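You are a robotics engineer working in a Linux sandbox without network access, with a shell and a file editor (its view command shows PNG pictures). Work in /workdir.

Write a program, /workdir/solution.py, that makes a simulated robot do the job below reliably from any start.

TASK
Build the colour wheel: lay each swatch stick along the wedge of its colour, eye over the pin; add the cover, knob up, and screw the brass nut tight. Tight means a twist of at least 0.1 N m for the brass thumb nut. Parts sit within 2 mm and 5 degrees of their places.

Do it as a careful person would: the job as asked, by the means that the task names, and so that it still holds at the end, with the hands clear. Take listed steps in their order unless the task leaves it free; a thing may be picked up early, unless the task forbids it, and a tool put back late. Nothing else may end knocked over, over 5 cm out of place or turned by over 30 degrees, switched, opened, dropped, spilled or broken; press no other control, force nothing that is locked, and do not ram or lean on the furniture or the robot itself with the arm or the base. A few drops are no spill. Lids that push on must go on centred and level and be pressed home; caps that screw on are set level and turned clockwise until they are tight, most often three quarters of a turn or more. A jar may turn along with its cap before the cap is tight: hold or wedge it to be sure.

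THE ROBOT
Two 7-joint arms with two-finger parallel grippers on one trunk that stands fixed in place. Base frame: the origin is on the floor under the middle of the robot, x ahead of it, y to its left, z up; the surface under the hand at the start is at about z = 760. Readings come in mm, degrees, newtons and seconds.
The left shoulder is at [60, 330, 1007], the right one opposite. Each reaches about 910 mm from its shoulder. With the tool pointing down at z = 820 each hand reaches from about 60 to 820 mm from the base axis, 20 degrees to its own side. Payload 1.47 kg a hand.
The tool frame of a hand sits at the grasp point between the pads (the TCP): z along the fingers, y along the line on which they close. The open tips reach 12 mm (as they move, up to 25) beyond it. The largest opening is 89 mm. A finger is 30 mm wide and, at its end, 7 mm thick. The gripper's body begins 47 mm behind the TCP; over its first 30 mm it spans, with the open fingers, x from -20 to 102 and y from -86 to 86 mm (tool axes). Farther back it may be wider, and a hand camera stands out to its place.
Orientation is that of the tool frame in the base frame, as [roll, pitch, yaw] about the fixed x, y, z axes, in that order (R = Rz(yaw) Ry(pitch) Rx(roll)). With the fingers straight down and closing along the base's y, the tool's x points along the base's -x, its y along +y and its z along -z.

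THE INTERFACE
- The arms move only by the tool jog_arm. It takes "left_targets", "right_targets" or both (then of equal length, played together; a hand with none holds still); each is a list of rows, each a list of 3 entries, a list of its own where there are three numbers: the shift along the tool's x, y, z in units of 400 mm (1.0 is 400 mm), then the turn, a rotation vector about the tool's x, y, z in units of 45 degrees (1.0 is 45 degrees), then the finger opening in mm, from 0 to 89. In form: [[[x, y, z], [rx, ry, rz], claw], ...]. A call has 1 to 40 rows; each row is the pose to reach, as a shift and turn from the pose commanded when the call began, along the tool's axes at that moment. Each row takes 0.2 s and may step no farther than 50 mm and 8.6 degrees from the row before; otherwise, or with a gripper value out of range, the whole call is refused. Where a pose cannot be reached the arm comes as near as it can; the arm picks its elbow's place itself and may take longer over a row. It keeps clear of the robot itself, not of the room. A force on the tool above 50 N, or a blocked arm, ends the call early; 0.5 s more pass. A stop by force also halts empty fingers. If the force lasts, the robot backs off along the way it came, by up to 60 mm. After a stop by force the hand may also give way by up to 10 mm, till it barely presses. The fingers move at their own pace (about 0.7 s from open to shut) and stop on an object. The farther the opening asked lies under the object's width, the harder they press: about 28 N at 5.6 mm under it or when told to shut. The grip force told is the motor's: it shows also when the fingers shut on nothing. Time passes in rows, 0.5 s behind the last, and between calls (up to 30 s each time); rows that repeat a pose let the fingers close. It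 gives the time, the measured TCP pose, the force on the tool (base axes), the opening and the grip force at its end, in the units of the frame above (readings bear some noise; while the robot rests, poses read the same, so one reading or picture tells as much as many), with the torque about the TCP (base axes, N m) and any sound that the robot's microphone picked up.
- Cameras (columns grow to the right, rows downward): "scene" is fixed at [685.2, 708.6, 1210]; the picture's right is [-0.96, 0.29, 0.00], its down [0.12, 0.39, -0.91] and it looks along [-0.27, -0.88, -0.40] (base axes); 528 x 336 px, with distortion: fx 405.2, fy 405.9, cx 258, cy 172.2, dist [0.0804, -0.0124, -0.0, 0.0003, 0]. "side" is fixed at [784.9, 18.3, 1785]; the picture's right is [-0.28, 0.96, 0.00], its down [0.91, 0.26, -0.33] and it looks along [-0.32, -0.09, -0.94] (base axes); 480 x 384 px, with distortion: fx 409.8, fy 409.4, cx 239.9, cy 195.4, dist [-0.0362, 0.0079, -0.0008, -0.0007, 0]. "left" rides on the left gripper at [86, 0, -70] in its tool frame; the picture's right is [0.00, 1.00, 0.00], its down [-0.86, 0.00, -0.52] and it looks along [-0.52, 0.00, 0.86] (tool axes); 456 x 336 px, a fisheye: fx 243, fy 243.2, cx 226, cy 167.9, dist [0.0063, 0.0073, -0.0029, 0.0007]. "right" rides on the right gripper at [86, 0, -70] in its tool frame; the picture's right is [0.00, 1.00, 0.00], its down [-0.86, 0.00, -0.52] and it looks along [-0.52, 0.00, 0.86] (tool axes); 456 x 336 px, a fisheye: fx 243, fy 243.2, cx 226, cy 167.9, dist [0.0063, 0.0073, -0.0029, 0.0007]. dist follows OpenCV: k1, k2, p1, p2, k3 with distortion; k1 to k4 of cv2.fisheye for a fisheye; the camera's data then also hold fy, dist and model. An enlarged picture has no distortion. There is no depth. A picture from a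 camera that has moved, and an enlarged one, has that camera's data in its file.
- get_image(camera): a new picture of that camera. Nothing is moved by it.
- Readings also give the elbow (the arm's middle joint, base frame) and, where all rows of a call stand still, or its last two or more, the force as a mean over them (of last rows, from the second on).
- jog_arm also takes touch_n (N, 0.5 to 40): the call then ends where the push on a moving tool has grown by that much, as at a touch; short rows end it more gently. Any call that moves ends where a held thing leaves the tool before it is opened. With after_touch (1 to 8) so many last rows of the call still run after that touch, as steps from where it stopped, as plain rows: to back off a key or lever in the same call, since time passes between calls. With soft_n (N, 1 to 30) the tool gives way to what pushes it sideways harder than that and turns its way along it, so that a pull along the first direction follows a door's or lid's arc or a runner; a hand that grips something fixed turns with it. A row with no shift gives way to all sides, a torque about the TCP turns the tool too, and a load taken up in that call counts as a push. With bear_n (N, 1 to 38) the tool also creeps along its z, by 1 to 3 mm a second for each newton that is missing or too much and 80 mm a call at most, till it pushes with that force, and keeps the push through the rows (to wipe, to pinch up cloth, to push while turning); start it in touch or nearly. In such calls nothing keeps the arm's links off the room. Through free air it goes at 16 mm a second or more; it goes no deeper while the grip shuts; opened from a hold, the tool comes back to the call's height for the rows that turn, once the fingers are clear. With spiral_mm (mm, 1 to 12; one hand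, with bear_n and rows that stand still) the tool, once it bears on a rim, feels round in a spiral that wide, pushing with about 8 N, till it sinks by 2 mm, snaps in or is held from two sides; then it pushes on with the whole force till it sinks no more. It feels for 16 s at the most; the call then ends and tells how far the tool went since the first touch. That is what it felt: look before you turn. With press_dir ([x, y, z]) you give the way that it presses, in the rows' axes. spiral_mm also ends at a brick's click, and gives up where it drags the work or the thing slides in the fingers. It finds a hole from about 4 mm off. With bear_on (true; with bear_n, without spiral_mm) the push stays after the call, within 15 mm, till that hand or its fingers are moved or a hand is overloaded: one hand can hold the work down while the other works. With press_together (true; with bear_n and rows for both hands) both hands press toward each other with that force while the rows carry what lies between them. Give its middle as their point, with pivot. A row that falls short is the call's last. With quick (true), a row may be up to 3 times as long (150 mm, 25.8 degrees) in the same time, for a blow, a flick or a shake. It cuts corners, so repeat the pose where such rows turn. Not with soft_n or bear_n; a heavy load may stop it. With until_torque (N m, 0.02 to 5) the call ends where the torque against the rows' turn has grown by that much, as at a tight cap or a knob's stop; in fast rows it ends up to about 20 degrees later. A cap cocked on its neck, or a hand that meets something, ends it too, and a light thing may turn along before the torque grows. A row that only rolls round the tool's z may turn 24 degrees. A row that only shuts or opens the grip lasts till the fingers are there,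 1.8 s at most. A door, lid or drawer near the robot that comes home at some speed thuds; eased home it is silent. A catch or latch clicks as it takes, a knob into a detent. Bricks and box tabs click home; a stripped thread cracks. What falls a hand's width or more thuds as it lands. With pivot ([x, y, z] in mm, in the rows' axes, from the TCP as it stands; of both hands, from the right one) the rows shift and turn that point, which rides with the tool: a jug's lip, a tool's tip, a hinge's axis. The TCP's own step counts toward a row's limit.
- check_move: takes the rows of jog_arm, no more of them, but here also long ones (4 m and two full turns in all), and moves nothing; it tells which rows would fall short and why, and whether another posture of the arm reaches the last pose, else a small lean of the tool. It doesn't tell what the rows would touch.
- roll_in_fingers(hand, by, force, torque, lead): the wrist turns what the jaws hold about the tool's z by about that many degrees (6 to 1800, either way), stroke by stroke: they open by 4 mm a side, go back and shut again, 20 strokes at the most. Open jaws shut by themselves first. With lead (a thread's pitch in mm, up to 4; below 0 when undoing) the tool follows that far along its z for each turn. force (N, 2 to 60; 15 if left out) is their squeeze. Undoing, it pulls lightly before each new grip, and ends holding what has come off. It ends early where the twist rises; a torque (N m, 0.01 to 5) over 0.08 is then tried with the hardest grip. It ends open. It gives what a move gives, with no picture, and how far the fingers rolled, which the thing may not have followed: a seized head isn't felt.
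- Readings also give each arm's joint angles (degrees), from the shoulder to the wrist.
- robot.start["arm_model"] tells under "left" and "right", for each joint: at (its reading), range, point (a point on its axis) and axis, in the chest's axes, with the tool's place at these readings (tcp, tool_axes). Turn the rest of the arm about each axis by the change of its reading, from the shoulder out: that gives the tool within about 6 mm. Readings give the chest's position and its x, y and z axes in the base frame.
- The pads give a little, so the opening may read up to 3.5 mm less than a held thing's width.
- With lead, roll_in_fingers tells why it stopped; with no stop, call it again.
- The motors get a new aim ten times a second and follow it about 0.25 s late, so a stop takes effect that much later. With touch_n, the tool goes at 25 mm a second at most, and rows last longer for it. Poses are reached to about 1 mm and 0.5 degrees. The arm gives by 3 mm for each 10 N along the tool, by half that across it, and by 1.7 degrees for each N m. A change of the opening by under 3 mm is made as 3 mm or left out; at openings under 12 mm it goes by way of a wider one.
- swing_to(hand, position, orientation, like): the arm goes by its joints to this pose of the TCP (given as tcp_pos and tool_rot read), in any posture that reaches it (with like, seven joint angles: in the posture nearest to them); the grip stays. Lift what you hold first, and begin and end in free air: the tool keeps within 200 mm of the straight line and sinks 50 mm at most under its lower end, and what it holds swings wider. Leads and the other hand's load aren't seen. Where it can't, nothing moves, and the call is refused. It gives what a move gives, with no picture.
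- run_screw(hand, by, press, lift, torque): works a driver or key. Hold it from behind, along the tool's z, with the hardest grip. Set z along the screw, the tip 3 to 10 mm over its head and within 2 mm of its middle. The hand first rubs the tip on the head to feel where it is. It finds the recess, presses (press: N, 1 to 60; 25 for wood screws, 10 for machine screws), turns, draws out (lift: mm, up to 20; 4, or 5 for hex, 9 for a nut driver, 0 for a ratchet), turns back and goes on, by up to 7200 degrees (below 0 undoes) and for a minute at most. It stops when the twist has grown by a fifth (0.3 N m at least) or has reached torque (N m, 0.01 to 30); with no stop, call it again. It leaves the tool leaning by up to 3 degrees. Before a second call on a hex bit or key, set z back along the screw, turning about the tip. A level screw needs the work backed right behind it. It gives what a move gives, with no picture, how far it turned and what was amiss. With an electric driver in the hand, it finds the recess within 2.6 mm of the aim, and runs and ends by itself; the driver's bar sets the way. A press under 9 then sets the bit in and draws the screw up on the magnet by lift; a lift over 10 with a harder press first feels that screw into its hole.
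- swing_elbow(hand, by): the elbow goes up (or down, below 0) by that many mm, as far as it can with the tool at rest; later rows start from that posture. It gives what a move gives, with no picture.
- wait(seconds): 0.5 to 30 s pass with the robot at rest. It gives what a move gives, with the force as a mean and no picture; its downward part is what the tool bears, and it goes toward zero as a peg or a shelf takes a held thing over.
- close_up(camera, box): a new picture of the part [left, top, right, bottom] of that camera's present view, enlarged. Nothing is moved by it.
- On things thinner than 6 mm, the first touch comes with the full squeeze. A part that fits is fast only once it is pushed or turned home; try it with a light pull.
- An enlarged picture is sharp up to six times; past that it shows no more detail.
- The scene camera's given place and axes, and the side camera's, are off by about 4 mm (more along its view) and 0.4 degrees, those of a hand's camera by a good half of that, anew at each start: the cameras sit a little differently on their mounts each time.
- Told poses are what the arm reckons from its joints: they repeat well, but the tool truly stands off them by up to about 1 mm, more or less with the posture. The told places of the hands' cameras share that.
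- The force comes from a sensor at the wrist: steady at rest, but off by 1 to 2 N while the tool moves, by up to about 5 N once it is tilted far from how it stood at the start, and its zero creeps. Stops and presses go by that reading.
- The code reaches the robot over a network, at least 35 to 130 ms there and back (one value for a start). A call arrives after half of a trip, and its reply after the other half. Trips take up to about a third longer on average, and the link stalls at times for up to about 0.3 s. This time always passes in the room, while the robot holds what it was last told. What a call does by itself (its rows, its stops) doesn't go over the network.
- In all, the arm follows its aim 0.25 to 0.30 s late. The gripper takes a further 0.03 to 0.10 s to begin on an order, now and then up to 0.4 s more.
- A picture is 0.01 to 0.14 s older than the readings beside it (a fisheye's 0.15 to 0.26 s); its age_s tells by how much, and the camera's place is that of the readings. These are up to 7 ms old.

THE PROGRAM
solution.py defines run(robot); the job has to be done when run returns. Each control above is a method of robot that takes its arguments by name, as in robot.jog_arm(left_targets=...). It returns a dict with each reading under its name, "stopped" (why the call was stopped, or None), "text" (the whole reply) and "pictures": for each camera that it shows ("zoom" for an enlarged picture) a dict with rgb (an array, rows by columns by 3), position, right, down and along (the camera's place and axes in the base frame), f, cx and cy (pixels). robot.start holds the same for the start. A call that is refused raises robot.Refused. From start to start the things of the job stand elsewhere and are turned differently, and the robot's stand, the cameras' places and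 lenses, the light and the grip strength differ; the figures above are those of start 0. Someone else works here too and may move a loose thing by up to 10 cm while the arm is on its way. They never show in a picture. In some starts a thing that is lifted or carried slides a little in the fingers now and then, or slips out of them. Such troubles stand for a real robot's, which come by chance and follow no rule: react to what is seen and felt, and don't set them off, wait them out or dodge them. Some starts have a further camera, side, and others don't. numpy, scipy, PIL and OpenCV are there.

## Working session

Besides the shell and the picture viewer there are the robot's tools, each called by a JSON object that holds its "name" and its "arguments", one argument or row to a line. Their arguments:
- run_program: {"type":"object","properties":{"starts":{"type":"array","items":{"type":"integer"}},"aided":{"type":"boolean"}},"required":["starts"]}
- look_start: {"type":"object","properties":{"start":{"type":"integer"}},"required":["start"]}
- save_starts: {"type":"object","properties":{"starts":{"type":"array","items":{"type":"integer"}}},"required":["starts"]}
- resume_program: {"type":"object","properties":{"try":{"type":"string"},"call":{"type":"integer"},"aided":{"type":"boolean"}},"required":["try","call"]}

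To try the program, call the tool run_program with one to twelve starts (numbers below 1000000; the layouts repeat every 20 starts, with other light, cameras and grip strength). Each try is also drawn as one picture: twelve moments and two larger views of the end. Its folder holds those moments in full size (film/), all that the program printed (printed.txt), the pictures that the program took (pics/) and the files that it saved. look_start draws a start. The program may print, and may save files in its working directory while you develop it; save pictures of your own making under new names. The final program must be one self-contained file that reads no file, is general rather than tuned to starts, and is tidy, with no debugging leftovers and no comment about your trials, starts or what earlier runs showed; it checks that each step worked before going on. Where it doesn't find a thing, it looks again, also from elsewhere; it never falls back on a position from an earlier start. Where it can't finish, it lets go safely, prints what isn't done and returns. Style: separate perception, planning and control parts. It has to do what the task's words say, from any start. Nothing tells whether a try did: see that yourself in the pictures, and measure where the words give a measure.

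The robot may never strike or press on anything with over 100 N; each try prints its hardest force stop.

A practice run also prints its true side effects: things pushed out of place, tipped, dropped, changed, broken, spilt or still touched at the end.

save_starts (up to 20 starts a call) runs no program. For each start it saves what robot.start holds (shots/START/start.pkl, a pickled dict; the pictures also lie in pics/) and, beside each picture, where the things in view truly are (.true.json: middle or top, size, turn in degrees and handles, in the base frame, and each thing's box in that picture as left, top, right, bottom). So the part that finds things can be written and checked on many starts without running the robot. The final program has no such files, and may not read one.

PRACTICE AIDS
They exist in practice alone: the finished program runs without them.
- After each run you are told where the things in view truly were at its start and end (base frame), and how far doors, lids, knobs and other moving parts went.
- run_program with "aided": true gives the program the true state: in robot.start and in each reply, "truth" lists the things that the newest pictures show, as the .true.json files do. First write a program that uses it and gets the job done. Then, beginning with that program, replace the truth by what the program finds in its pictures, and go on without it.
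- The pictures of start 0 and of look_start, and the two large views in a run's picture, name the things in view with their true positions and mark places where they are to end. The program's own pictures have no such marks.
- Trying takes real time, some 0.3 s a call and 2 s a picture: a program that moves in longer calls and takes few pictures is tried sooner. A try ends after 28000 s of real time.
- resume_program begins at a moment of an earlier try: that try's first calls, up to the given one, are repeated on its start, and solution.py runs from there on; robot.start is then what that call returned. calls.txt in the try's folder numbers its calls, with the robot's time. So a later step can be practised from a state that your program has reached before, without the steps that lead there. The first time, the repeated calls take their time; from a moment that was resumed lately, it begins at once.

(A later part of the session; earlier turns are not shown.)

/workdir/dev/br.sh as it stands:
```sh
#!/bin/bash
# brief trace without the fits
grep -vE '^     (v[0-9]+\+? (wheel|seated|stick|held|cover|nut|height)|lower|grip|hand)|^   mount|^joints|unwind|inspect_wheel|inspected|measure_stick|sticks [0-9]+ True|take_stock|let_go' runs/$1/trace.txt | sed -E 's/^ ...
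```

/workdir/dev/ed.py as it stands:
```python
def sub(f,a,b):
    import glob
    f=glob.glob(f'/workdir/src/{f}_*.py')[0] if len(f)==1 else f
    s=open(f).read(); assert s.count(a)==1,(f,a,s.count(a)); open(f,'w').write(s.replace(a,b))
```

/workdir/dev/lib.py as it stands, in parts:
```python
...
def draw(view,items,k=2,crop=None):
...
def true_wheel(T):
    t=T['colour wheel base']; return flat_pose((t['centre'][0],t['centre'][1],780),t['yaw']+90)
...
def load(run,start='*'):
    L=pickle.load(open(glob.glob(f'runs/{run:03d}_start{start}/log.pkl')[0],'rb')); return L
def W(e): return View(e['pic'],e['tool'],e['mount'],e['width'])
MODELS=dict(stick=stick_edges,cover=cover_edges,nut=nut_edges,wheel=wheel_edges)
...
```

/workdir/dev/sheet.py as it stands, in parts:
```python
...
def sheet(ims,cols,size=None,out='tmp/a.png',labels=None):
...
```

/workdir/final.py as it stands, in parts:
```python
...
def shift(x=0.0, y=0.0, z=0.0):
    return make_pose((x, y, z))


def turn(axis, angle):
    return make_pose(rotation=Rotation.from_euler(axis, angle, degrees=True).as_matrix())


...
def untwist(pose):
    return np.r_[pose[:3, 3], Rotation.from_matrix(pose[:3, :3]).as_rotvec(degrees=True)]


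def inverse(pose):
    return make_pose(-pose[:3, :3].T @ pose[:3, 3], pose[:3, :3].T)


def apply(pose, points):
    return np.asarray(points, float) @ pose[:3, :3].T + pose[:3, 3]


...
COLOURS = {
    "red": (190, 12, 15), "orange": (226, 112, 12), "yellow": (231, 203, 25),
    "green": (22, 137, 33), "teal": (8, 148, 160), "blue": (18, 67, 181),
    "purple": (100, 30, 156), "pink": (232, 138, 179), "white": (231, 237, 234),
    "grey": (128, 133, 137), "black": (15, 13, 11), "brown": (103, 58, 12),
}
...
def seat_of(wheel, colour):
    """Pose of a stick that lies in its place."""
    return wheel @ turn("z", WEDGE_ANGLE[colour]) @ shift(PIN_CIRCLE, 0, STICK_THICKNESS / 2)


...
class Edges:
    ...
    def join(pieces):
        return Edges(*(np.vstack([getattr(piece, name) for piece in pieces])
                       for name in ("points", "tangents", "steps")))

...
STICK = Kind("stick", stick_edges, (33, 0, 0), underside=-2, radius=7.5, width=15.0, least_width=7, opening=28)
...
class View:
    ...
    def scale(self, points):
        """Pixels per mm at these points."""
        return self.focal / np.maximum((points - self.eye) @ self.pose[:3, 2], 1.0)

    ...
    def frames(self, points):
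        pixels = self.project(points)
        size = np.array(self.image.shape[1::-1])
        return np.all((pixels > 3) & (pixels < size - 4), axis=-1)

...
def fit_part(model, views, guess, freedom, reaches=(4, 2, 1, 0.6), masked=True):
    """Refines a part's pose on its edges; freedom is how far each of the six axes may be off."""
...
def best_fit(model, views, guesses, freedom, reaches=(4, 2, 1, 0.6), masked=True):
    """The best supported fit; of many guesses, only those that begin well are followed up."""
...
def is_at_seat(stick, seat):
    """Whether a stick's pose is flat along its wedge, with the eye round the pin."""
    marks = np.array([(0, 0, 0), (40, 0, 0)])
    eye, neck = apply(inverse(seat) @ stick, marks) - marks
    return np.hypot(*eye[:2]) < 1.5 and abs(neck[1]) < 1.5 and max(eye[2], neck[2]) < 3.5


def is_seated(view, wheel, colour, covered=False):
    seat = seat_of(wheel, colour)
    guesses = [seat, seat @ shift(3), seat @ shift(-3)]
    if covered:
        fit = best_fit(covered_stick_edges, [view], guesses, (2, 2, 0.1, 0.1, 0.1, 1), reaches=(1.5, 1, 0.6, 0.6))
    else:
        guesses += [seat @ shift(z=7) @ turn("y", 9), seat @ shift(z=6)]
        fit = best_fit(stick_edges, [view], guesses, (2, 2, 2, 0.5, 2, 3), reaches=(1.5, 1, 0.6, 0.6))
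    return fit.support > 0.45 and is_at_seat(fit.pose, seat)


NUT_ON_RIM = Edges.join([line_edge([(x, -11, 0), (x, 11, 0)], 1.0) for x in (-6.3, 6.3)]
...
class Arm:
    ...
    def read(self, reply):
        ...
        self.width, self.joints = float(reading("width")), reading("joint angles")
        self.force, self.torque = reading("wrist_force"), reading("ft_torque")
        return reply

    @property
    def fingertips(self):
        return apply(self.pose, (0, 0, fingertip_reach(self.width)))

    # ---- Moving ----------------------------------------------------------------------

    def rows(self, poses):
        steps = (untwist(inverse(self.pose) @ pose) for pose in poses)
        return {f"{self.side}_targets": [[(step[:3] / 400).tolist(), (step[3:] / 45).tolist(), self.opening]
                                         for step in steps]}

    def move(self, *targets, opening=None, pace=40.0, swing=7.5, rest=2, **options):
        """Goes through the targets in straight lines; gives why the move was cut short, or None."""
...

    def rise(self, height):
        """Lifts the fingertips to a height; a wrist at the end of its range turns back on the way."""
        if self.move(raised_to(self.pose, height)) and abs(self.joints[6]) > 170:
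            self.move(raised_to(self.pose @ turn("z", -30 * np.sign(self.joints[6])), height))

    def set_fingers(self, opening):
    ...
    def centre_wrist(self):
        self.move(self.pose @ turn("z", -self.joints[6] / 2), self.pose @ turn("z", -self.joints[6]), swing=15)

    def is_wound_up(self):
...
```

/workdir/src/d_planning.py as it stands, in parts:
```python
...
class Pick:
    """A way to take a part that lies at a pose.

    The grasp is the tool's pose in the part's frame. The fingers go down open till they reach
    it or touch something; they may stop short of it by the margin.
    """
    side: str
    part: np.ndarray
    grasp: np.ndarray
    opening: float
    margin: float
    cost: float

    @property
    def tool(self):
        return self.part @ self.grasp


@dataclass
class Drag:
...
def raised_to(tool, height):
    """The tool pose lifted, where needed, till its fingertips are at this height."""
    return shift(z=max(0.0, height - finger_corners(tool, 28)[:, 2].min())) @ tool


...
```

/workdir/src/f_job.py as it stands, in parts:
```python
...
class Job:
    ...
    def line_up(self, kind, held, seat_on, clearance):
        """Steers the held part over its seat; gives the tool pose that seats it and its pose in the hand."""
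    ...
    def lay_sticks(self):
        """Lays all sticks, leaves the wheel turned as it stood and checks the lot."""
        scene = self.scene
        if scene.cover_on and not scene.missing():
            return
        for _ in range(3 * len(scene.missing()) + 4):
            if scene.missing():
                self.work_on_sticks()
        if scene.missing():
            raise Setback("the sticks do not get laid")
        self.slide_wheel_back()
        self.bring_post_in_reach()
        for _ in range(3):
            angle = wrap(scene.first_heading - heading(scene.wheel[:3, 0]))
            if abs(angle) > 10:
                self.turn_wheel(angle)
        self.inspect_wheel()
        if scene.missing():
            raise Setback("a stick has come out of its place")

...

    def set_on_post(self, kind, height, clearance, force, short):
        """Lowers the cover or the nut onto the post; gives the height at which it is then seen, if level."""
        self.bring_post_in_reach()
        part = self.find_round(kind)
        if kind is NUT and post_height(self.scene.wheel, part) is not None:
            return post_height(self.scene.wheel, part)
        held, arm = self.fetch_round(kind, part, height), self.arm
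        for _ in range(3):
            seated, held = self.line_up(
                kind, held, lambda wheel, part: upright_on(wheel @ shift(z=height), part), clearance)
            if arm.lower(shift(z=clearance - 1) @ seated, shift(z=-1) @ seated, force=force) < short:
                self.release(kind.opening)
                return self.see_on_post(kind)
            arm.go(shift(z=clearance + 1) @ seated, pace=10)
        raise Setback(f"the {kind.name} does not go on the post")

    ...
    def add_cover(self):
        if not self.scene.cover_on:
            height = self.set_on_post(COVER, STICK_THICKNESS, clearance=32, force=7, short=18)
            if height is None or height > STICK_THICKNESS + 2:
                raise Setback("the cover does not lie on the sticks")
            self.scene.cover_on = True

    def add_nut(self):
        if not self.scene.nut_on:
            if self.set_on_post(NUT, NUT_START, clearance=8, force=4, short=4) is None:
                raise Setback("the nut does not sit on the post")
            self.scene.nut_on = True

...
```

```bash
cd /workdir; dev/br.sh 027_start55 200 1 45
```

```text
   truth odd {'base': ([534.0, -90.0, 787.0], 94.0, 0), 'red': ([470.0, -145.0, 775.0], -158.0, 157), 'green': ([529.0, -33.0, 782.0], 94.0, 180), 'brown': ([460.0, -132.0, 775.0], -160.0, 159), 
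#44 make_room 
   drag ('right', array([35., -0.,  7.]), 0, array([-30.,  17.,   0.]), 1)
   truth odd {'base': ([534.0, -90.0, 787.0], 94.0, 0), 'red': ([470.0, -145.0, 775.0], -158.0, 157), 'green': ([529.0, -33.0, 782.0], 94.0, 180), 'brown': ([460.0, -132.0, 776.0], -160.0, 159), 
#83 make_room 
   drag ('right', array([35., -0.,  7.]), 0, array([ 30., -52.,   0.]), 0)
   truth odd {'base': ([534.0, -90.0, 787.0], 94.0, 0), 'red': ([470.0, -146.0, 775.0], -157.0, 157), 'green': ([529.0, -33.0, 782.0], 94.0, 180), 'brown': ([460.0, -132.0, 776.0], -160.0, 159), 
#122 make_room 
#122 slide_wheel_from 
#122 bring_wheel 
   truth odd {'base': ([534.0, -90.0, 787.0], 94.0, 0), 'red': ([470.0, -146.0, 775.0], -157.0, 157), 'green': ([529.0, -33.0, 782.0], 94.0, 180), 'brown': ([460.0, -132.0, 776.0], -160.0, 159), 
#156 move_wheel [579. -70.] -176
   truth odd {'base': ([579.0, -70.0, 787.0], 94.0, 0), 'red': ([471.0, -153.0, 762.0], -167.0, 180), 'green': ([575.0, -13.0, 782.0], 94.0, 180), 'brown': ([499.0, -114.0, 775.0], -161.0, 160), 
#194 lay_stick brown right cost 139
#199 take stick right lean -15/5 facing -1.0 open 28 cost 139 tip [66.2  0.  -4.3]
   SETBACK the brown stick does not go over its pin ['lay_sticks', 'w', 'work_on_sticks', 'lay_stick']
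  8.000e+00]
   truth odd {'base': ([579.0, -70.0, 787.0], 94.0, 0), 'red': ([471.0, -153.0, 762.0], -167.0, 180), 'green': ([574.0, -13.0, 782.0], 94.0, 180), 'brown': ([499.0, -114.0, 775.0], -161.0, 160), 
#260 lay_stick brown right cost 144
#265 take stick right lean -10/10 facing -1.0 open 28 cost 144 tip [60.6 -0.  -5.6]
#279 lay_stick black right cost 0
#281 take stick right lean 15/16 facing -1.0 open 28 cost 0 tip [55.6  0.  -1.7]
#293 lay_stick orange right cost 0
#295 take stick right lean 15/15 facing -1.0 open 28 cost 0 tip [55.6  0.  -1.7]
   #299 jog_arm stopped in row 5 (right hand): the held thing left the tool; the commanded pose is now the measured one
   SETBACK the right arm was stopped: stopped in row 5 (right hand): the held thing left the tool; the commanded pose is now the measured one ['lay_stick', 'carry', 'travel', 'go']
   truth odd {'base': ([579.0, -70.0, 787.0], 94.0, 0), 'red': ([471.0, -153.0, 762.0], -167.0, 180), 'orange': ([491.0, 170.0, 778.0], 132.0, 180), 'green': ([574.0, -13.0, 782.0], 94.0, 180), 'brown
#331 lay_stick grey right cost 0
#335 take stick right lean 15/15 facing -1.0 open 28 cost 0 tip [55.6  0.  -1.7]
#349 lay_stick yellow right cost 0
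#351 take stick right lean 15/16 facing -1.0 open 28 cost 0 tip [55.6 -0.  -1.7]
#365 lay_stick red right cost 139
#372 take stick right lean 0/0 facing -1.0 open 28 cost 139 tip [60.   0.  -4.3]
#388 lay_stick orange right cost 153
#393 take stick right lean -1/0 facing -1.0 open 28 cost 153 tip [60.   0.  -1.2]
#405 bring_wheel 
   truth odd {'base': ([579.0, -70.0, 787.0], 94.0, 0), 'red': ([521.0, -74.0, 782.0], -176.0, 180), 'orange': ([527.0, -45.0, 782.0], 154.0, 180), 'green': ([574.0, -13.0, 782.0], 94.0, 180), 'brown'
#421 move_wheel [554. -76.] -176
#429 move_wheel [554. -75.] -9
   SETBACK a stick has come out of its place ['_run_module_as_main', '_run_code', 'lay_sticks']
   truth odd {'base': ([556.0, -75.0, 787.0], -101.0, 0), 'red': ([612.0, -86.0, 782.0], -11.0, 180), 'orange': ([599.0, -113.0, 782.0], -41.0, 180), 'green': ([545.0, -132.0, 782.0], -101.0, 180), 'b
   SETBACK a stick has come out of its place ['_run_module_as_main', '_run_code', 'lay_sticks']
   truth odd {'base': ([556.0, -75.0, 787.0], -101.0, 0), 'red': ([612.0, -86.0, 782.0], -11.0, 180), 'orange': ([599.0, -113.0, 782.0], -41.0, 180), 'green': ([545.0, -132.0, 782.0], -101.0, 180), 'b
#489 add_cover 
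#496 take cover left lean 0/1 facing 0.9 open 44 cost 0 tip [-0.  -0.   8.4]
```

```bash
cd /workdir; f=runs/027_start55/trace.txt; grep -A3 '   drag (' $f | cut -c1-200; awk '/^#199 take/,/SETBACK/' $f | cut -c1-150;  awk '/^#429 move_wheel/,/^#489/' $f | grep -vE 'seated [a-z]+ True|stick sup' | cut -c1-150; awk '/add_nut/,/screw_nut/' $f | grep -vE 'seated [a-z]+ True|stick sup' | cut -c1-170 | head -60
```

```text
   drag ('right', array([35., -0.,  7.]), 0, array([-30.,  17.,   0.]), 1)
#45 unwind 
     lower left 5.02 F [-0.8 -0.3  1.3]
#51 take_stock 
--
   drag ('right', array([35., -0.,  7.]), 0, array([ 30., -52.,   0.]), 0)
#84 unwind 
     lower left 5.13 F [-0.7 -0.3  1.5]
#90 take_stock 
#199 take stick right lean -15/5 facing -1.0 open 28 cost 139 tip [66.2  0.  -4.3]
     lower left 1.66 F [-0.4 -0.2  0.4]
     grip 14.8 F [-0.2 -0.8  1. ]
     v59 wheel sup 0.91 136 [578.15 -70.44 779.24] yaw -176.14 tilt 0.02
     v59 held sup 0.76 106 d [-0.99 -0.45  0.69  0.35  0.84  0.7 ]
     v60 wheel sup 0.94 118 [578.31 -70.28 779.54] yaw -176.07 tilt 0.04
     v60 held sup 0.8 106 d [-0.58  0.07  0.78  0.26  0.47 -0.14]
     v61 wheel sup 0.94 118 [578.34 -70.19 779.35] yaw -176.11 tilt 0.07
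     v61 held sup 0.8 106 d [-0.16 -0.01  0.22  0.24  0.14  0.02]
     lower left 1.03 F [2.2 1.5 1.6]
     v62 wheel sup 0.94 114 [578.44 -70.17 779.47] yaw -176.1 tilt 0.12
     v62 seated brown False
     v63 wheel sup 0.94 119 [578.36 -70.36 779.51] yaw -176.18 tilt 0.12
     v63 held sup 0.83 106 d [ 0.76  0.45  6.62  0.17  6.37 -0.53]
     v64 wheel sup 0.94 116 [578.23 -70.34 779.54] yaw -176.16 tilt 0.17
     v64 held sup 0.79 106 d [-0.45  0.01  0.44  0.04  0.25  0.03]
     lower left 0.77 F [2.  1.9 1.5]
     v65 wheel sup 0.93 114 [578.51 -70.52 779.35] yaw -176.19 tilt 0.13
     v65 seated brown False
     v66 wheel sup 0.94 116 [578.12 -70.32 779.29] yaw -176.14 tilt 0.13
     v66 held sup 0.79 106 d [ 0.47  0.27  5.81  0.11  5.64 -0.3 ]
     v67 wheel sup 0.92 113 [578.18 -70.28 779.58] yaw -176.12 tilt 0.13
     v67 held sup 0.63 106 d [-0.99 -0.07  0.32 -0.16 -0.08  0.21]
     v68 wheel sup 0.91 113 [578.14 -70.38 779.39] yaw -176.11 tilt 0.12
     v68 held sup 0.62 106 d [-0.29  0.06 -0.78 -0.21 -0.94 -0.13]
     v69 wheel sup 0.92 113 [578.09 -70.3  779.53] yaw -176.13 tilt 0.17
     v69 held sup 0.64 106 d [ 0.01 -0.06  0.82  0.24  0.81  0.1 ]
     lower left 1.17 F [2.6 2.1 1.4]
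     v70 wheel sup 0.91 111 [578.36 -70.44 779.58] yaw -176.15 tilt 0.15
     v70 seated brown False
   SETBACK the brown stick does not go over its pin ['lay_sticks', 'w', 'work_on_sticks', 'lay_stick']
#429 move_wheel [554. -75.] -9
     v141 wheel sup 0.92 265 [554.85 -75.98 780.02] yaw -176.37 tilt 0.09
     lower left -0.14 F [-0.4  0.1  0.3]
     grip 5.6 F [-0.7  0.1  0.6]
     v142 wheel sup 0.88 272 [554.99 -75.57 779.98] yaw -10.81 tilt 0.18
#437 inspect_wheel 
     v143 wheel sup 0.89 286 [555.79 -75.82 779.43] yaw -10.77 tilt 0.17
     v144 wheel sup 0.9 286 [556.07 -75.72 779.51] yaw -10.77 tilt 0.17
   inspected: missing ['blue'] False False
   SETBACK a stick has come out of its place ['_run_module_as_main', '_run_code', 'lay_sticks']
#441 let_go 
     hand right [503.18 -68.72 898.6 ] [ -8.5  -1.3  39.2 138.2  -2.6  18.    5.9]
#443 take_stock 
     v145 wheel sup 0.6 286 [554.94 -74.79 779.73] yaw -10.9 tilt 0.0
     v148 wheel sup 0.75 286 [557.57 -74.83 779.64] yaw -10.7 tilt 0.0
#452 inspect_wheel 
     v149 wheel sup 0.89 286 [555.4  -75.5  779.19] yaw -10.72 tilt 0.07
     v150 wheel sup 0.89 286 [555.55 -75.65 779.51] yaw -10.82 tilt 0.11
   inspected: missing ['blue'] False False
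#459 measure_stick 
   sticks 1 True {'blue': (533, -83, 782, 995)}
   truth odd {'base': ([556.0, -75.0, 787.0], -101.0, 0), 'red': ([612.0, -86.0, 782.0], -11.0, 180), 'orange': ([599.0, -113.0, 782.0], -41.0, 180), 
#463 inspect_wheel 
     v154 wheel sup 0.89 286 [555.57 -75.69 779.39] yaw -10.79 tilt 0.14
     v155 wheel sup 0.89 286 [555.74 -75.64 779.33] yaw -10.76 tilt 0.18
   inspected: missing ['blue'] False False
   SETBACK a stick has come out of its place ['_run_module_as_main', '_run_code', 'lay_sticks']
#467 let_go 
     hand right [503.15 -68.48 897.8 ] [ -1.   -1.1  31.7 138.3  -2.9  17.7   6.3]
#469 take_stock 
     v156 wheel sup 0.6 286 [554.36 -74.54 779.74] yaw -10.9 tilt 0.0
     v159 wheel sup 0.75 286 [557.25 -75.45 779.66] yaw -10.76 tilt 0.0
#478 inspect_wheel 
     v160 wheel sup 0.89 286 [555.69 -75.64 779.31] yaw -10.74 tilt 0.07
     v161 wheel sup 0.89 286 [555.83 -75.59 779.32] yaw -10.71 tilt 0.13
   inspected: missing [] False False
   truth odd {'base': ([556.0, -75.0, 787.0], -101.0, 0), 'red': ([612.0, -86.0, 782.0], -11.0, 180), 'orange': ([599.0, -113.0, 782.0], -41.0, 180), 
#485 inspect_wheel 
     v163 wheel sup 0.89 286 [555.6  -75.6  779.23] yaw -10.8 tilt 0.16
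     v164 wheel sup 0.9 286 [555.85 -75.6  779.63] yaw -10.76 tilt 0.18
   inspected: missing [] False False
#489 add_cover 
#507 add_nut 
     v171 nut NONE
     v172 nut sup 0.86 108 [ 608.26 -303.54  766.9 ] yaw -30.29 tilt 32.38
     v172+ nut sup 0.85 216 [ 608.22 -303.53  767.49] yaw -30.39 tilt 32.6
#516 take nut right lean 30/-3 facing -0.9 open 38 cost 38 tip [-2.1 -0.   2.9]
     lower left 0.04 F [-0.4  0.3  0.5]
     grip 25.6 F [-0.3  0.2  0.6]
     v175 wheel sup 0.83 186 [555.75 -75.85 779.94] yaw -10.79 tilt 0.16
     v175 held sup 0.72 96 d [ 1.11 -0.09 -0.37  0.11 -5.76 -0.  ]
     v176 wheel sup 0.84 178 [555.91 -75.78 780.11] yaw -10.8 tilt 0.12
     v176 held sup 0.74 96 d [ 0.    0.03 -0.55  0.27 -0.13 -0.  ]
     v177 wheel sup 0.85 182 [555.85 -75.84 779.95] yaw -10.84 tilt 0.19
     v177 held sup 0.75 96 d [-0.01  0.08 -0.12  0.14  0.19 -0.  ]
     lower left 4.06 F [-0.9 -1.  -0.8]
     v178 wheel sup 0.85 178 [555.78 -75.54 779.98] yaw -10.79 tilt 0.22
     v178 held sup 0.75 96 d [-0.02  0.    0.04  0.19  0.08 -0.  ]
     v179 wheel sup 0.85 180 [556.06 -75.83 780.  ] yaw -10.84 tilt 0.21
     v179 held sup 0.74 96 d [ 0.02  0.   -0.06  0.03 -0.09 -0.  ]
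     lower left 4.18 F [-0.7 -1.1  0.2]
     v180 wheel sup 0.85 182 [555.87 -75.87 780.08] yaw -10.81 tilt 0.21
     v180 held sup 0.76 96 d [-0.01 -0.02 -0.07 -0.16 -0.06  0.  ]
     v181 wheel sup 0.85 180 [555.88 -75.7  779.85] yaw -10.79 tilt 0.21
     v181 held sup 0.76 96 d [-0.   -0.01 -0.28 -0.08  0.05  0.  ]
     lower left 4.37 F [-0.2 -0.6 -0.4]
   SETBACK the nut does not go on the post ['_run_module_as_main', '_run_code', 'add_nut', 'set_on_post']
#537 let_go 
     grip 25.6 F [-0.1 -0.2 -0.7]
     lower left 0.4 F [-0.3  0.2 -0.2]
     hand right [ 612.06 -302.74  871.68] [-19.7  23.7  26.   99.8 -10.9  61.7  13.6]
#542 take_stock 
     v182 wheel NONE
     v185 wheel sup 0.67 286 [557.21 -74.79 779.68] yaw -11.03 tilt 0.0
#551 inspect_wheel 
     v186 wheel sup 0.83 286 [555.51 -75.79 779.24] yaw -10.76 tilt 0.04
     v186 height cover 3.2
     v186 height nut None
     v187 wheel sup 0.82 286 [555.96 -75.66 779.6 ] yaw -10.81 tilt 0.09
     v187 height nut None
   inspected: missing [] True False
   truth odd {'base': ([556.0, -75.0, 787.0], -101.0, 0), 'red': ([612.0, -86.0, 782.0], -11.0, 180), 'orange': ([599.0, -113.0, 782.0], -41.0, 180), 'green': ([545.0, -1
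#558 add_cover 
#558 add_nut 
     v189 nut sup 0.86 108 [ 608.4  -303.72  767.58] yaw -30.43 tilt 32.5
     v189+ nut sup 0.75 216 [ 608.75 -303.4   765.13] yaw 0.08 tilt 30.77
#564 take nut right lean 30/-1 facing -0.9 open 38 cost 42 tip [-4.6  0.   6.6]
     lower left 0.34 F [-0.3  0.5  0.5]
     grip 25.6 F [0.1 0.7 0.7]
     v192 wheel sup 0.83 181 [556.16 -75.77 779.89] yaw -10.76 tilt 0.09
     v192 held sup 0.69 96 d [ 1.49 -0.19 -0.91  0.01 -5.94 -0.01]
     v193 wheel sup 0.85 177 [555.82 -75.45 779.78] yaw -10.79 tilt 0.15
     v193 held sup 0.76 96 d [-0.03  0.05 -0.05  0.21  0.06 -0.  ]
     lower left 1.03 F [ 0.  -0.4 -0.7]
     v194 wheel sup 0.83 205 [555.85 -75.91 780.22] yaw -10.77 tilt 0.18
     v194 height nut 28.96
#575 screw_nut 
```

```bash
cd /workdir; sed -n 44,52p runs/027_start55/calls.txt; head -3 runs/027_start55/calls.txt; wc -l runs/027_start55/calls.txt; cat > dev/t28.py <<'E'
exec(open('dev/lib.py').read())
L=load(27,55)
ims=[]
for i in (61,62): ims.append(draw(W(L[i]),[(MODELS[k],p) for k,p in L[i]['fits'] if k=='stick'],k=1))
for i in (143,144):
    v=W(L[i]); w=L[i]['fits'][0][1]; seat=seat_of(w,'blue')
    guesses=[seat, seat @ shift(3), seat @ shift(-3),seat @ shift(z=7) @ turn("y", 9), seat @ shift(z=6)]
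    for g in guesses:
        f=fit_part(stick_edges,[v],g,(2, 2, 2, 0.5, 2, 3), reaches=(1.5, 1, 0.6, 0.6)); print(i,round(f.support,2),untwist(inverse(seat)@f.pose),is_at_seat(f.pose,seat))
    ims.append(draw(v,[],k=2,crop=(apply(seat,STICK.middle),50)))
for i in (177,178): ims.append(draw(W(L[i]),[(MODELS[k],p) for k,p in L[i]['fits'] if k=='nut'],k=1))
sheet(ims,3,400)
E
python dev/t28.py
```

```text
44 113.9 s jog_arm
45 115.8 s jog_arm
46 116.0 s close_up
47 119.3 s jog_arm
48 119.5 s close_up
49 122.8 s jog_arm
50 124.5 s jog_arm
51 126.0 s jog_arm
52 129.5 s jog_arm
1 3.5 s swing_to
2 7.5 s swing_to
3 11.2 s jog_arm
1048 runs/027_start55/calls.txt
143 0.93 [-0.33 -0.05  0.29 -0.01  0.17  0.4 ] True
143 0.49 [ 2.31 -0.43 -0.16 -0.    0.35  0.75] False
143 0.81 [-0.62 -0.01  0.69 -0.   -0.    0.43] True
143 0.88 [-1.29  0.88  8.3  -0.03  6.12 -0.3 ] False
143 0.93 [-0.97  0.41  4.38  0.    2.3   0.16] False
144 0.9 [-0.36 -0.13  0.25  0.02  0.14  0.35] True
144 0.47 [ 2.29  0.29  0.07  0.01  0.11 -0.16] False
144 0.68 [-1.59 -0.33  1.16  0.02 -1.24  0.17] False
144 0.87 [-1.04 -1.32  8.18  0.12  6.48  1.25] False
144 0.91 [-0.85 -0.73  4.21  0.01  2.31  0.67] False
```

View /workdir/tmp/a.png

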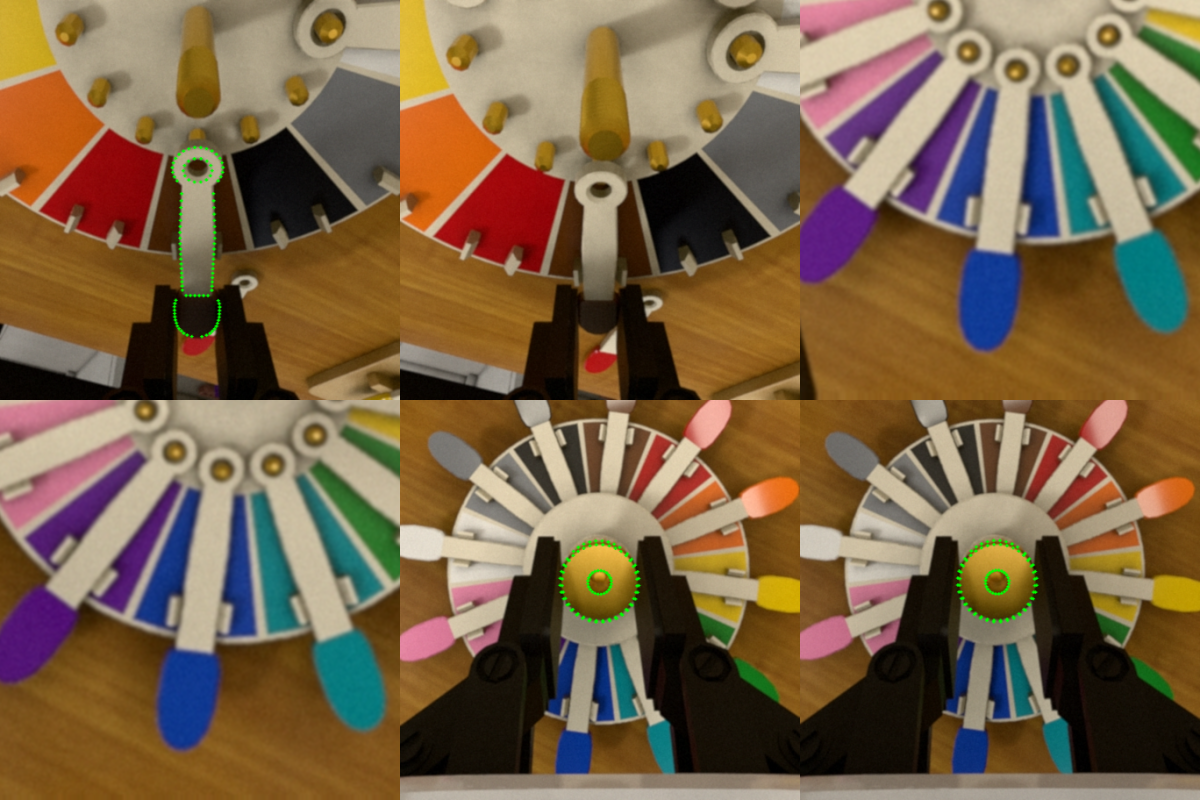

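```bash
cd /workdir; cat > dev/t29.py <<'E'
import glob,re,collections
S=collections.defaultdict(list); N=[]; C=[]
for f in sorted(glob.glob('runs/01[5-9]_*/trace.txt')+glob.glob('runs/02*/trace.txt')):
    cur=None
    for l in open(f):
        m=re.match(r'#\d+ take (\w+) (\w+) lean (\S+)/',l)
        if m: cur=dict(kind=m[1],lean=int(m[3]),low=[],seat=[],f=f[5:-10]); (S[5*round(cur['lean']/5)] if m[1]=='stick' else N if m[1]=='nut' else C).append(cur); continue
        if l.startswith('#') and 'unwind' not in l: cur=None
        if not cur: continue
        m=re.match(r'\s+lower left (\S+)',l)
        if m: cur['low'].append(float(m[1]))
        m=re.match(r'\s+v\d+ seated \w+ (\w+)',l)
        if m: cur['seat'].append(m[1][0])
for k in sorted(S): print(k,collections.Counter(''.join(c['seat']) for c in S[k] if c['seat']))
print([(c['lean'],c['low'][1:]) for c in N if len(c['low'])>1])
print([(c['lean'],c['low'][1:]) for c in C if len(c['low'])>1])
E
python dev/t29.py
```

```text
-15 Counter({'TT': 1, 'FFF': 1})
-10 Counter({'TT': 5, 'FF': 1})
-5 Counter({'TT': 3})
0 Counter({'TT': 32, 'FTT': 3, 'FFF': 1})
5 Counter({'TT': 1})
10 Counter()
15 Counter({'TT': 209, 'FTT': 10})
20 Counter({'TT': 6, 'FTT': 1})
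25 Counter({'TT': 2})
30 Counter({'TT': 1})
40 Counter()
[(20, [1.29]), (40, [2.9]), (5, [3.22]), (0, [1.33]), (0, [4.75, -0.38]), (0, [1.93]), (0, [2.0]), (5, [1.05]), (0, [1.47]), (0, [1.43]), (25, [1.72]), (0, [1.94]), (0, [3.55]), (0, [1.8]), (-110, [8.4]), (5, [1.66]), (30, [4.06, 4.18, 4.37]), (30, [1.03])]
[(0, [0.83]), (30, [0.1]), (20, [0.22]), (25, [0.46]), (10, [0.74]), (0, [1.25]), (0, [0.85]), (20, [0.77]), (20, [0.63]), (10, [0.54]), (0, [0.5]), (30, [0.61]), (0, [0.98]), (20, [1.2]), (0, [0.97]), (0, [0.74]), (15, [1.25]), (0, [1.09])]
```

```bash
cd /workdir; nproc; cat > dev/t30.py <<'E'
exec(open('dev/lib.py').read())
from multiprocessing import Pool
cv2.setNumThreads(1)
def work(f):
    L=pickle.load(open(f,'rb')); out=[]
    for i,e in enumerate(L):
        w=[p for k,p in e['fits'] if k=='wheel']
        if not w or 'colour wheel base' not in e['truth']: continue
        v=W(e); w=w[-1]; sc=v.scale(w[:3,3])
        if sc<1.4: continue
        T=e['truth']; tw=true_wheel(T)
        if 'round hub cover' in T and np.linalg.norm(np.array(T['round hub cover']['centre'])[:2]-tw[:2,3])<50: continue
        for c in COLOURS:
            t=T.get(c+' swatch stick')
            if not t or 'centre' not in t: continue
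            d=apply(inverse(seat_of(tw,c)),t['centre'])-(33,0,0); tilt=min(t['tilt'],180-t['tilt'])
            seat=seat_of(w,c)
            if np.linalg.norm(d)>9 or not v.frames(apply(seat,[(0,0,0),(45,0,0)])).all(): continue
            good=np.hypot(*d[:2])<2.2 and abs(d[2])<0.6 and tilt<2
            if good and (sc>2.9 and e['width']>20 or (i+len(c))%4) : continue
            if not good and tilt<3 and d[2]>4: continue
            fs=[fit_part(stick_edges,[v],g,(2,2,2,.5,2,3),reaches=(1.5,1,.6,.6)) for g in [seat, seat @ shift(3), seat @ shift(-3),seat @ shift(z=7) @ turn("y", 9), seat @ shift(z=6)]]
            a=max([f.support for f in fs if is_at_seat(f.pose,seat)],default=0); b=max([f.support for f in fs if not is_at_seat(f.pose,seat)],default=0)
            out.append((f[5:-8],i,c,good,round(float(sc),1),round(a,2),round(b,2),d.round(1).tolist(),tilt))
    return out
if __name__=='__main__':
    fs=sorted(glob.glob('runs/02[01]_*/log.pkl')+glob.glob('runs/02[3-7]_*/log.pkl'))
    R=sum(Pool(4).map(work,fs,1),[]); pickle.dump(R,open('tmp/seat.pkl','wb'))
    for close in (0,1):
        g=np.array([r[5]-r[6] for r in R if r[3] and (r[4]>2.9)==close]); print('good',close,len(g),np.percentile(g,[0,0.3,1,3,10,50]))
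    for r in R:
        if not r[3] and r[5]>0.4 and r[5]-r[6]>-0.15: print(r)
    print(sum(not r[3] for r in R))
E
timeout 570 python dev/t30.py
```

```text
2
good 0 532 [-0.01 -0.01  0.    0.    0.01  0.07]
good 1 235 [0.   0.01 0.02 0.04 0.08 0.18]
('020_start20', 14, 'orange', np.False_, 5.2, np.float64(0.92), np.float64(0.76), [-0.4, -0.4, 1.0], 1)
('020_start20', 29, 'teal', np.False_, 5.2, np.float64(0.91), np.float64(0.77), [0.3, -1.1, 1.0], 1)
('020_start20', 39, 'blue', np.False_, 5.2, np.float64(0.83), np.float64(0.83), [0.5, -0.9, 1.0], 3)
('020_start20', 49, 'white', np.False_, 5.2, np.float64(0.83), np.float64(0.84), [-0.1, -0.4, 2.0], 4)
('020_start20', 54, 'white', np.False_, 5.4, np.float64(0.82), np.float64(0.64), [0.8, -0.9, 3.0], 2)
('020_start20', 61, 'grey', np.False_, 5.2, np.float64(0.91), np.float64(0.75), [0.0, 0.0, 1.0], 1)
('020_start20', 66, 'pink', np.False_, 5.2, np.float64(0.91), np.float64(0.72), [0.3, -0.2, 1.0], 1)
('020_start22', 12, 'red', np.False_, 5.3, np.float64(0.74), np.float64(0.84), [-0.2, 0.3, 2.0], 4)
('020_start22', 59, 'white', np.False_, 5.3, np.float64(0.83), np.float64(0.75), [-0.2, -0.4, 1.0], 2)
('020_start22', 64, 'blue', np.False_, 5.2, np.float64(0.89), np.float64(0.76), [0.7, 0.1, 1.0], 1)
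('020_start23', 19, 'grey', np.False_, 5.2, np.float64(0.89), np.float64(0.75), [-0.4, -0.1, 1.0], 1)
('020_start23', 30, 'white', np.False_, 5.2, np.float64(0.81), np.float64(0.7), [0.1, 0.9, 1.0], 1)
('020_start23', 42, 'red', np.False_, 5.2, np.float64(0.88), np.float64(0.78), [-0.0, 1.2, 1.0], 1)
('020_start23', 56, 'yellow', np.False_, 5.2, np.float64(0.86), np.float64(0.83), [0.3, 0.3, 1.0], 2)
('020_start23', 62, 'orange', np.False_, 5.2, np.float64(0.91), np.float64(0.8), [0.0, 0.7, 1.0], 2)
('020_start23', 68, 'green', np.False_, 5.2, np.float64(0.91), np.float64(0.78), [-0.0, 1.2, 1.0], 1)
('020_start23', 76, 'blue', np.False_, 5.2, np.float64(0.91), np.float64(0.77), [0.8, 0.7, 1.0], 1)
('020_start26', 19, 'yellow', np.False_, 5.2, np.float64(0.91), np.float64(0.8), [-0.2, -1.4, 1.0], 1)
('020_start26', 25, 'brown', np.False_, 5.2, np.float64(0.91), np.float64(0.8), [-0.2, 0.9, 1.0], 1)
('020_start26', 30, 'green', np.False_, 5.2, np.float64(0.9), np.float64(0.77), [0.4, -1.5, 1.0], 1)
('020_start26', 47, 'pink', np.False_, 5.2, np.float64(0.93), np.float64(0.78), [-0.4, 0.9, 1.0], 1)
('020_start26', 52, 'blue', np.False_, 5.2, np.float64(0.89), np.float64(0.78), [0.6, 0.3, 1.0], 1)
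('020_start26', 66, 'teal', np.False_, 5.2, np.float64(0.91), np.float64(0.82), [0.7, 0.0, 1.0], 1)
('020_start26', 71, 'grey', np.False_, 5.2, np.float64(0.91), np.float64(0.84), [-0.4, -0.3, 1.0], 1)
('020_start27', 7, 'purple', np.False_, 5.2, np.float64(0.9), np.float64(0.76), [0.9, 0.3, 1.0], 1)
('020_start27', 17, 'teal', np.False_, 5.2, np.float64(0.85), np.float64(0.89), [-0.4, 0.9, 2.0], 3)
('020_start27', 26, 'green', np.False_, 5.2, np.float64(0.88), np.float64(0.75), [0.9, 0.3, 1.0], 1)
('020_start27', 56, 'red', np.False_, 5.2, np.float64(0.9), np.float64(0.77), [0.6, -0.2, 1.0], 1)
('020_start27', 61, 'grey', np.False_, 5.2, np.float64(0.91), np.float64(0.77), [0.6, -0.2, 1.0], 1)
('020_start27', 67, 'orange', np.False_, 5.2, np.float64(0.91), np.float64(0.77), [0.3, -0.1, 1.0], 1)
('020_start27', 73, 'yellow', np.False_, 5.2, np.float64(0.86), np.float64(0.67), [0.5, 0.1, 1.0], 1)
('020_start29', 35, 'green', np.False_, 5.2, np.float64(0.9), np.float64(0.78), [-0.2, -0.9, 1.0], 1)
('020_start29', 47, 'pink', np.False_, 5.2, np.float64(0.9), np.float64(0.8), [0.9, -0.1, 1.0], 2)
('020_start29', 58, 'white', np.False_, 5.1, np.float64(0.87), np.float64(0.74), [1.1, 0.2, 3.0], 4)
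('020_start29', 76, 'grey', np.False_, 5.2, np.float64(0.92), np.float64(0.76), [0.3, 0.1, 1.0], 1)
('020_start31', 17, 'red', np.False_, 5.1, np.float64(0.88), np.float64(0.77), [0.5, -0.1, 1.0], 1)
('020_start31', 38, 'teal', False, 6.1, np.float64(0.82), np.float64(0.63), [0.6, 0.3, 0.0], 2)
('020_start31', 44, 'blue', np.False_, 5.2, np.float64(0.87), np.float64(0.73), [0.9, 0.0, 1.0], 1)
('020_start31', 51, 'white', np.False_, 5.2, np.float64(0.8), np.float64(0.76), [0.3, 0.8, 2.0], 3)
('020_start31', 58, 'grey', np.False_, 5.2, np.float64(0.9), np.float64(0.75), [0.3, -0.0, 1.0], 1)
('020_start31', 63, 'pink', np.False_, 5.2, np.float64(0.8), np.float64(0.87), [0.4, 0.9, 2.0], 3)
('020_start31', 72, 'black', np.False_, 5.2, np.float64(0.88), np.float64(0.74), [0.4, 0.9, 1.0], 1)
('020_start31', 77, 'purple', np.False_, 5.2, np.float64(0.9), np.float64(0.77), [1.2, 1.1, 1.0], 1)
('020_start32', 13, 'brown', np.False_, 5.2, np.float64(0.89), np.float64(0.75), [-0.4, 0.1, 1.0], 1)
('020_start32', 19, 'orange', np.False_, 5.2, np.float64(0.92), np.float64(0.79), [0.9, -0.1, 1.0], 1)
('020_start32', 24, 'black', np.False_, 5.2, np.float64(0.86), np.float64(0.74), [-0.1, -0.4, 1.0], 1)
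('020_start32', 35, 'grey', np.False_, 5.3, np.float64(0.89), np.float64(0.75), [0.3, 0.1, 1.0], 1)
('020_start32', 48, 'teal', np.False_, 5.3, np.float64(0.91), np.float64(0.81), [0.4, 0.5, 1.0], 1)
('020_start32', 53, 'purple', np.False_, 5.2, np.float64(0.89), np.float64(0.77), [-0.1, 0.6, 1.0], 1)
('021_start40', 373, 'white', np.False_, 5.2, np.float64(0.89), np.float64(0.67), [0.4, -0.5, 1.0], 0)
('021_start40', 378, 'grey', np.False_, 5.3, np.float64(0.89), np.float64(0.76), [-0.6, -0.1, 1.0], 1)
('021_start40', 393, 'purple', np.False_, 5.3, np.float64(0.92), np.float64(0.78), [0.4, -0.0, 1.0], 1)
('021_start40', 398, 'brown', np.False_, 5.3, np.float64(0.89), np.float64(0.73), [0.4, -0.5, 1.0], 1)
('021_start42', 24, 'red', np.False_, 5.1, np.float64(0.91), np.float64(0.79), [-0.2, 0.3, 1.0], 1)
('021_start42', 72, 'brown', False, 4.8, np.float64(0.89), np.float64(0.81), [0.0, -0.6, 0.0], 2)
('021_start42', 143, 'yellow', False, 5.6, np.float64(0.86), np.float64(0.64), [0.6, 0.7, 0.0], 6)
('021_start42', 180, 'green', False, 6.1, np.float64(0.87), np.float64(0.58), [0.6, -0.3, 0.0], 3)
('021_start42', 187, 'pink', np.False_, 5.1, np.float64(0.89), np.float64(0.85), [0.0, -0.0, 2.0], 3)
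('021_start42', 195, 'purple', np.False_, 5.3, np.float64(0.85), np.float64(0.71), [0.3, 0.2, 1.0], 1)
('021_start42', 206, 'white', np.False_, 5.3, np.float64(0.83), np.float64(0.77), [-0.1, 0.4, 3.0], 2)
('021_start42', 211, 'blue', np.False_, 5.2, np.float64(0.87), np.float64(0.8), [-0.1, 0.4, 1.0], 2)
('021_start42', 216, 'grey', np.False_, 5.2, np.float64(0.9), np.float64(0.75), [-0.2, -0.6, 1.0], 1)
('021_start43', 88, 'white', np.False_, 5.2, np.float64(0.85), np.float64(0.68), [1.2, 0.1, 1.0], 1)
('021_start47', 278, 'white', False, 4.9, np.float64(0.8), np.float64(0.7), [0.6, -0.7, 0.0], 2)
('021_start47', 312, 'blue', np.False_, 5.2, np.float64(0.85), np.float64(0.76), [0.0, 0.1, 1.0], 1)
('021_start47', 319, 'brown', np.False_, 5.2, np.float64(0.86), np.float64(0.85), [0.7, -0.3, 2.0], 2)
('021_start50', 19, 'pink', np.False_, 6.4, np.float64(0.41), np.float64(0.54), [4.6, 0.1, 2.0], 16)
('021_start50', 22, 'pink', np.False_, 7.2, np.float64(0.43), np.float64(0.46), [5.6, -0.1, 2.0], 16)
('021_start50', 365, 'teal', np.False_, 6.2, np.float64(0.55), np.float64(0.61), [1.5, -0.2, 3.0], 6)
('021_start50', 427, 'green', np.False_, 5.0, np.float64(0.86), np.float64(0.86), [0.0, 0.4, 1.0], 3)
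('021_start50', 430, 'green', np.False_, 5.0, np.float64(0.87), np.float64(0.84), [0.0, 0.4, 1.0], 3)
('021_start50', 446, 'orange', np.False_, 5.1, np.float64(0.92), np.float64(0.77), [0.6, 0.7, 1.0], 1)
('021_start52', 55, 'grey', np.False_, 5.1, np.float64(0.9), np.float64(0.77), [0.3, 0.1, 1.0], 0)
('021_start55', 7, 'blue', np.False_, 5.2, np.float64(0.84), np.float64(0.72), [0.0, 0.6, 1.0], 1)
('021_start55', 12, 'teal', False, 5.2, np.float64(0.87), np.float64(0.76), [-0.0, 1.1, 0.0], 2)
('021_start55', 69, 'pink', np.False_, 6.3, np.float64(0.77), np.float64(0.52), [-0.2, -0.3, 1.0], 4)
('021_start55', 102, 'green', np.False_, 5.8, np.float64(0.78), np.float64(0.82), [0.7, 0.0, 1.0], 3)
('021_start55', 110, 'white', np.False_, 5.2, np.float64(0.84), np.float64(0.63), [0.0, 0.6, 1.0], 1)
('023_start43', 14, 'yellow', np.False_, 5.1, np.float64(0.92), np.float64(0.75), [1.2, -0.1, 1.0], 1)
('023_start43', 24, 'brown', np.False_, 5.2, np.float64(0.9), np.float64(0.78), [1.2, -0.1, 1.0], 1)
('023_start43', 39, 'blue', np.False_, 5.2, np.float64(0.9), np.float64(0.77), [0.2, 0.0, 1.0], 1)
('023_start43', 44, 'green', np.False_, 5.4, np.float64(0.89), np.float64(0.87), [0.3, 0.2, 2.0], 2)
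('023_start43', 76, 'black', np.False_, 5.8, np.float64(0.71), np.float64(0.58), [0.9, -0.3, 1.0], 10)
('025_start53', 13, 'purple', np.False_, 2.0, np.float64(0.85), np.float64(0.81), [-0.1, 0.9, 1.0], 3)
('025_start53', 14, 'purple', np.False_, 2.1, np.float64(0.83), np.float64(0.8), [-0.1, 0.9, 1.0], 3)
('025_start53', 22, 'purple', False, 2.0, np.float64(0.87), np.float64(0.81), [-0.1, 0.9, 0.0], 3)
('025_start53', 23, 'purple', False, 2.0, np.float64(0.86), np.float64(0.81), [-0.1, 0.9, 0.0], 3)
('025_start53', 31, 'purple', False, 2.0, np.float64(0.87), np.float64(0.82), [-0.1, 0.9, 0.0], 2)
('025_start53', 32, 'purple', False, 2.1, np.float64(0.87), np.float64(0.8), [-0.1, 0.9, 0.0], 2)
('025_start53', 40, 'purple', False, 2.1, np.float64(0.87), np.float64(0.8), [-0.1, 0.9, 0.0], 3)
('025_start53', 41, 'purple', False, 2.0, np.float64(0.87), np.float64(0.81), [-0.1, 0.9, 0.0], 3)
('025_start53', 49, 'purple', False, 2.0, np.float64(0.88), np.float64(0.82), [-0.1, 0.9, 0.0], 3)
('025_start53', 50, 'purple', False, 2.0, np.float64(0.86), np.float64(0.8), [-0.1, 0.9, 0.0], 3)
('025_start53', 58, 'purple', False, 2.0, np.float64(0.88), np.float64(0.8), [-0.1, 0.9, 0.0], 3)
('025_start53', 59, 'purple', False, 2.0, np.float64(0.87), np.float64(0.81), [-0.1, 0.9, 0.0], 3)
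('025_start53', 67, 'purple', False, 2.1, np.float64(0.87), np.float64(0.82), [-0.1, 0.9, 0.0], 3)
('025_start53', 68, 'purple', False, 2.0, np.float64(0.87), np.float64(0.81), [-0.1, 0.9, 0.0], 3)
('025_start53', 76, 'purple', False, 2.1, np.float64(0.87), np.float64(0.81), [-0.1, 0.9, 0.0], 3)
('025_start53', 77, 'purple', False, 2.1, np.float64(0.87), np.float64(0.8), [-0.1, 0.9, 0.0], 3)
('025_start53', 107, 'purple', False, 6.3, np.float64(0.78), np.float64(0.59), [0.8, 0.5, 0.0], 2)
('026_start53', 13, 'purple', np.False_, 2.0, np.float64(0.82), np.float64(0.79), [-0.1, 0.9, 1.0], 3)
('026_start53', 14, 'purple', np.False_, 2.0, np.float64(0.84), np.float64(0.8), [-0.1, 0.9, 1.0], 3)
('026_start53', 22, 'purple', np.False_, 2.0, np.float64(0.57), np.float64(0.65), [2.1, 1.0, 1.0], 10)
('026_start53', 33, 'purple', np.False_, 2.0, np.float64(0.58), np.float64(0.64), [2.1, 1.0, 1.0], 10)
('027_start55', 65, 'brown', np.False_, 6.9, np.float64(0.48), np.float64(0.57), [2.1, -0.0, 2.0], 5)
('027_start55', 124, 'red', False, 5.8, np.float64(0.83), np.float64(0.71), [1.1, -0.1, 0.0], 2)
116
```

```bash
cd /workdir; python - <<'E'
exec(open('dev/ed.py').read())
sub('c','''    guesses = [seat, seat @ shift(3), seat @ shift(-3)]
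    if covered:
        fit = best_fit(covered_stick_edges, [view], guesses, (2, 2, 0.1, 0.1, 0.1, 1), reaches=(1.5, 1, 0.6, 0.6))
    else:
        guesses += [seat @ shift(z=7) @ turn("y", 9), seat @ shift(z=6)]
        fit = best_fit(stick_edges, [view], guesses, (2, 2, 2, 0.5, 2, 3), reaches=(1.5, 1, 0.6, 0.6))
''','''    guesses = [seat, seat @ shift(3), seat @ shift(-3)]
    if covered:
        model, freedom = covered_stick_edges, (2, 2, 0.1, 0.1, 0.1, 1)
    else:
        model, freedom = stick_edges, (2, 2, 2, 0.5, 2, 3)
        guesses += [seat @ shift(z=7) @ turn("y", 9), seat @ shift(z=6)]
    fits = [fit_part(model, [view], guess, freedom, reaches=(1.5, 1, 0.6, 0.6)) for guess in guesses]
    fit = max(fits, key=lambda fit: fit.support + 0.03 * is_at_seat(fit.pose, seat))
''')
sub('f','''        for _ in range(3):
            seated, held = self.line_up(STICK, held, lambda wheel, part: seat_of(wheel, colour), clearance=10.5)
''','''        for along in (0, -0.8, -1.8, 1):
            seated, held = self.line_up(
                STICK, held, lambda wheel, part: seat_of(wheel, colour) @ shift(along), clearance=10.5)
''')
sub('f','''        for _ in range(3):
            seated, held = self.line_up(
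                kind,''','''        for force in forces:
            seated, held = self.line_up(
                kind,''')
sub('f','def set_on_post(self, kind, height, clearance, force, short):','def set_on_post(self, kind, height, clearance, forces, short):')
sub('f','clearance=32, force=7, short=18','clearance=32, forces=(7, 7, 10), short=18')
sub('f','clearance=8, force=4, short=4','clearance=8, forces=(4, 7, 10), short=4')
sub('e','''    def rise(self, height):
        """Lifts the fingertips to a height; a wrist at the end of its range turns back on the way."""
        if self.move(raised_to(self.pose, height)) and abs(self.joints[6]) > 170:
            self.move(raised_to(self.pose @ turn("z", -30 * np.sign(self.joints[6])), height))
''','''    def rise(self, height):
        """Lifts the fingertips to a height; a wrist at the end of its range turns back on the way."""
        if self.move(raised_to(self.pose, height)) and abs(self.wrist_turn) > 170:
            self.move(raised_to(self.pose @ turn("z", -30 * np.sign(self.wrist_turn)), height))
''')
sub('e','''        self.move(self.pose @ turn("z", -self.joints[6] / 2), self.pose @ turn("z", -self.joints[6]), swing=15)
''','''        self.move(*(self.pose @ turn("z", -share * self.wrist_turn) for share in (0.5, 1)), swing=15)
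''')
sub('e','''    # ---- Moving ---''','''    @property
    def wrist_turn(self):
        """How far the last joint has turned the tool about its z axis; the arms are mirror images."""
        return self.joints[6] if self.side == "right" else -self.joints[6]

    # ---- Moving ---''')
E
sed -n 466,477p runs/027_start55/calls.txt; sed -n 505,516p runs/027_start55/calls.txt; grep -l 'screw_nut' runs/0*/trace.txt | while read f; do awk '/screw_nut/{s=1} s&&/hand (left|right)/{print FILENAME,$2; exit}' $f; done | awk '{print $2}' | sort | uniq -c
```

```text
466 1175.7 s jog_arm
467 1175.9 s close_up
468 1177.4 s jog_arm
469 1180.0 s swing_to
470 1184.2 s jog_arm
471 1184.4 s close_up
472 1193.4 s jog_arm
473 1195.3 s swing_to
474 1199.8 s jog_arm
475 1203.2 s jog_arm
476 1204.5 s jog_arm
477 1207.4 s jog_arm
505 1302.4 s jog_arm
506 1302.6 s close_up
507 1304.1 s jog_arm
508 1306.7 s swing_to
509 1310.9 s jog_arm
510 1311.1 s close_up
511 1318.3 s jog_arm
512 1320.2 s swing_to
513 1324.7 s jog_arm
514 1328.1 s jog_arm
515 1329.4 s jog_arm
516 1330.7 s jog_arm
     20 right
```

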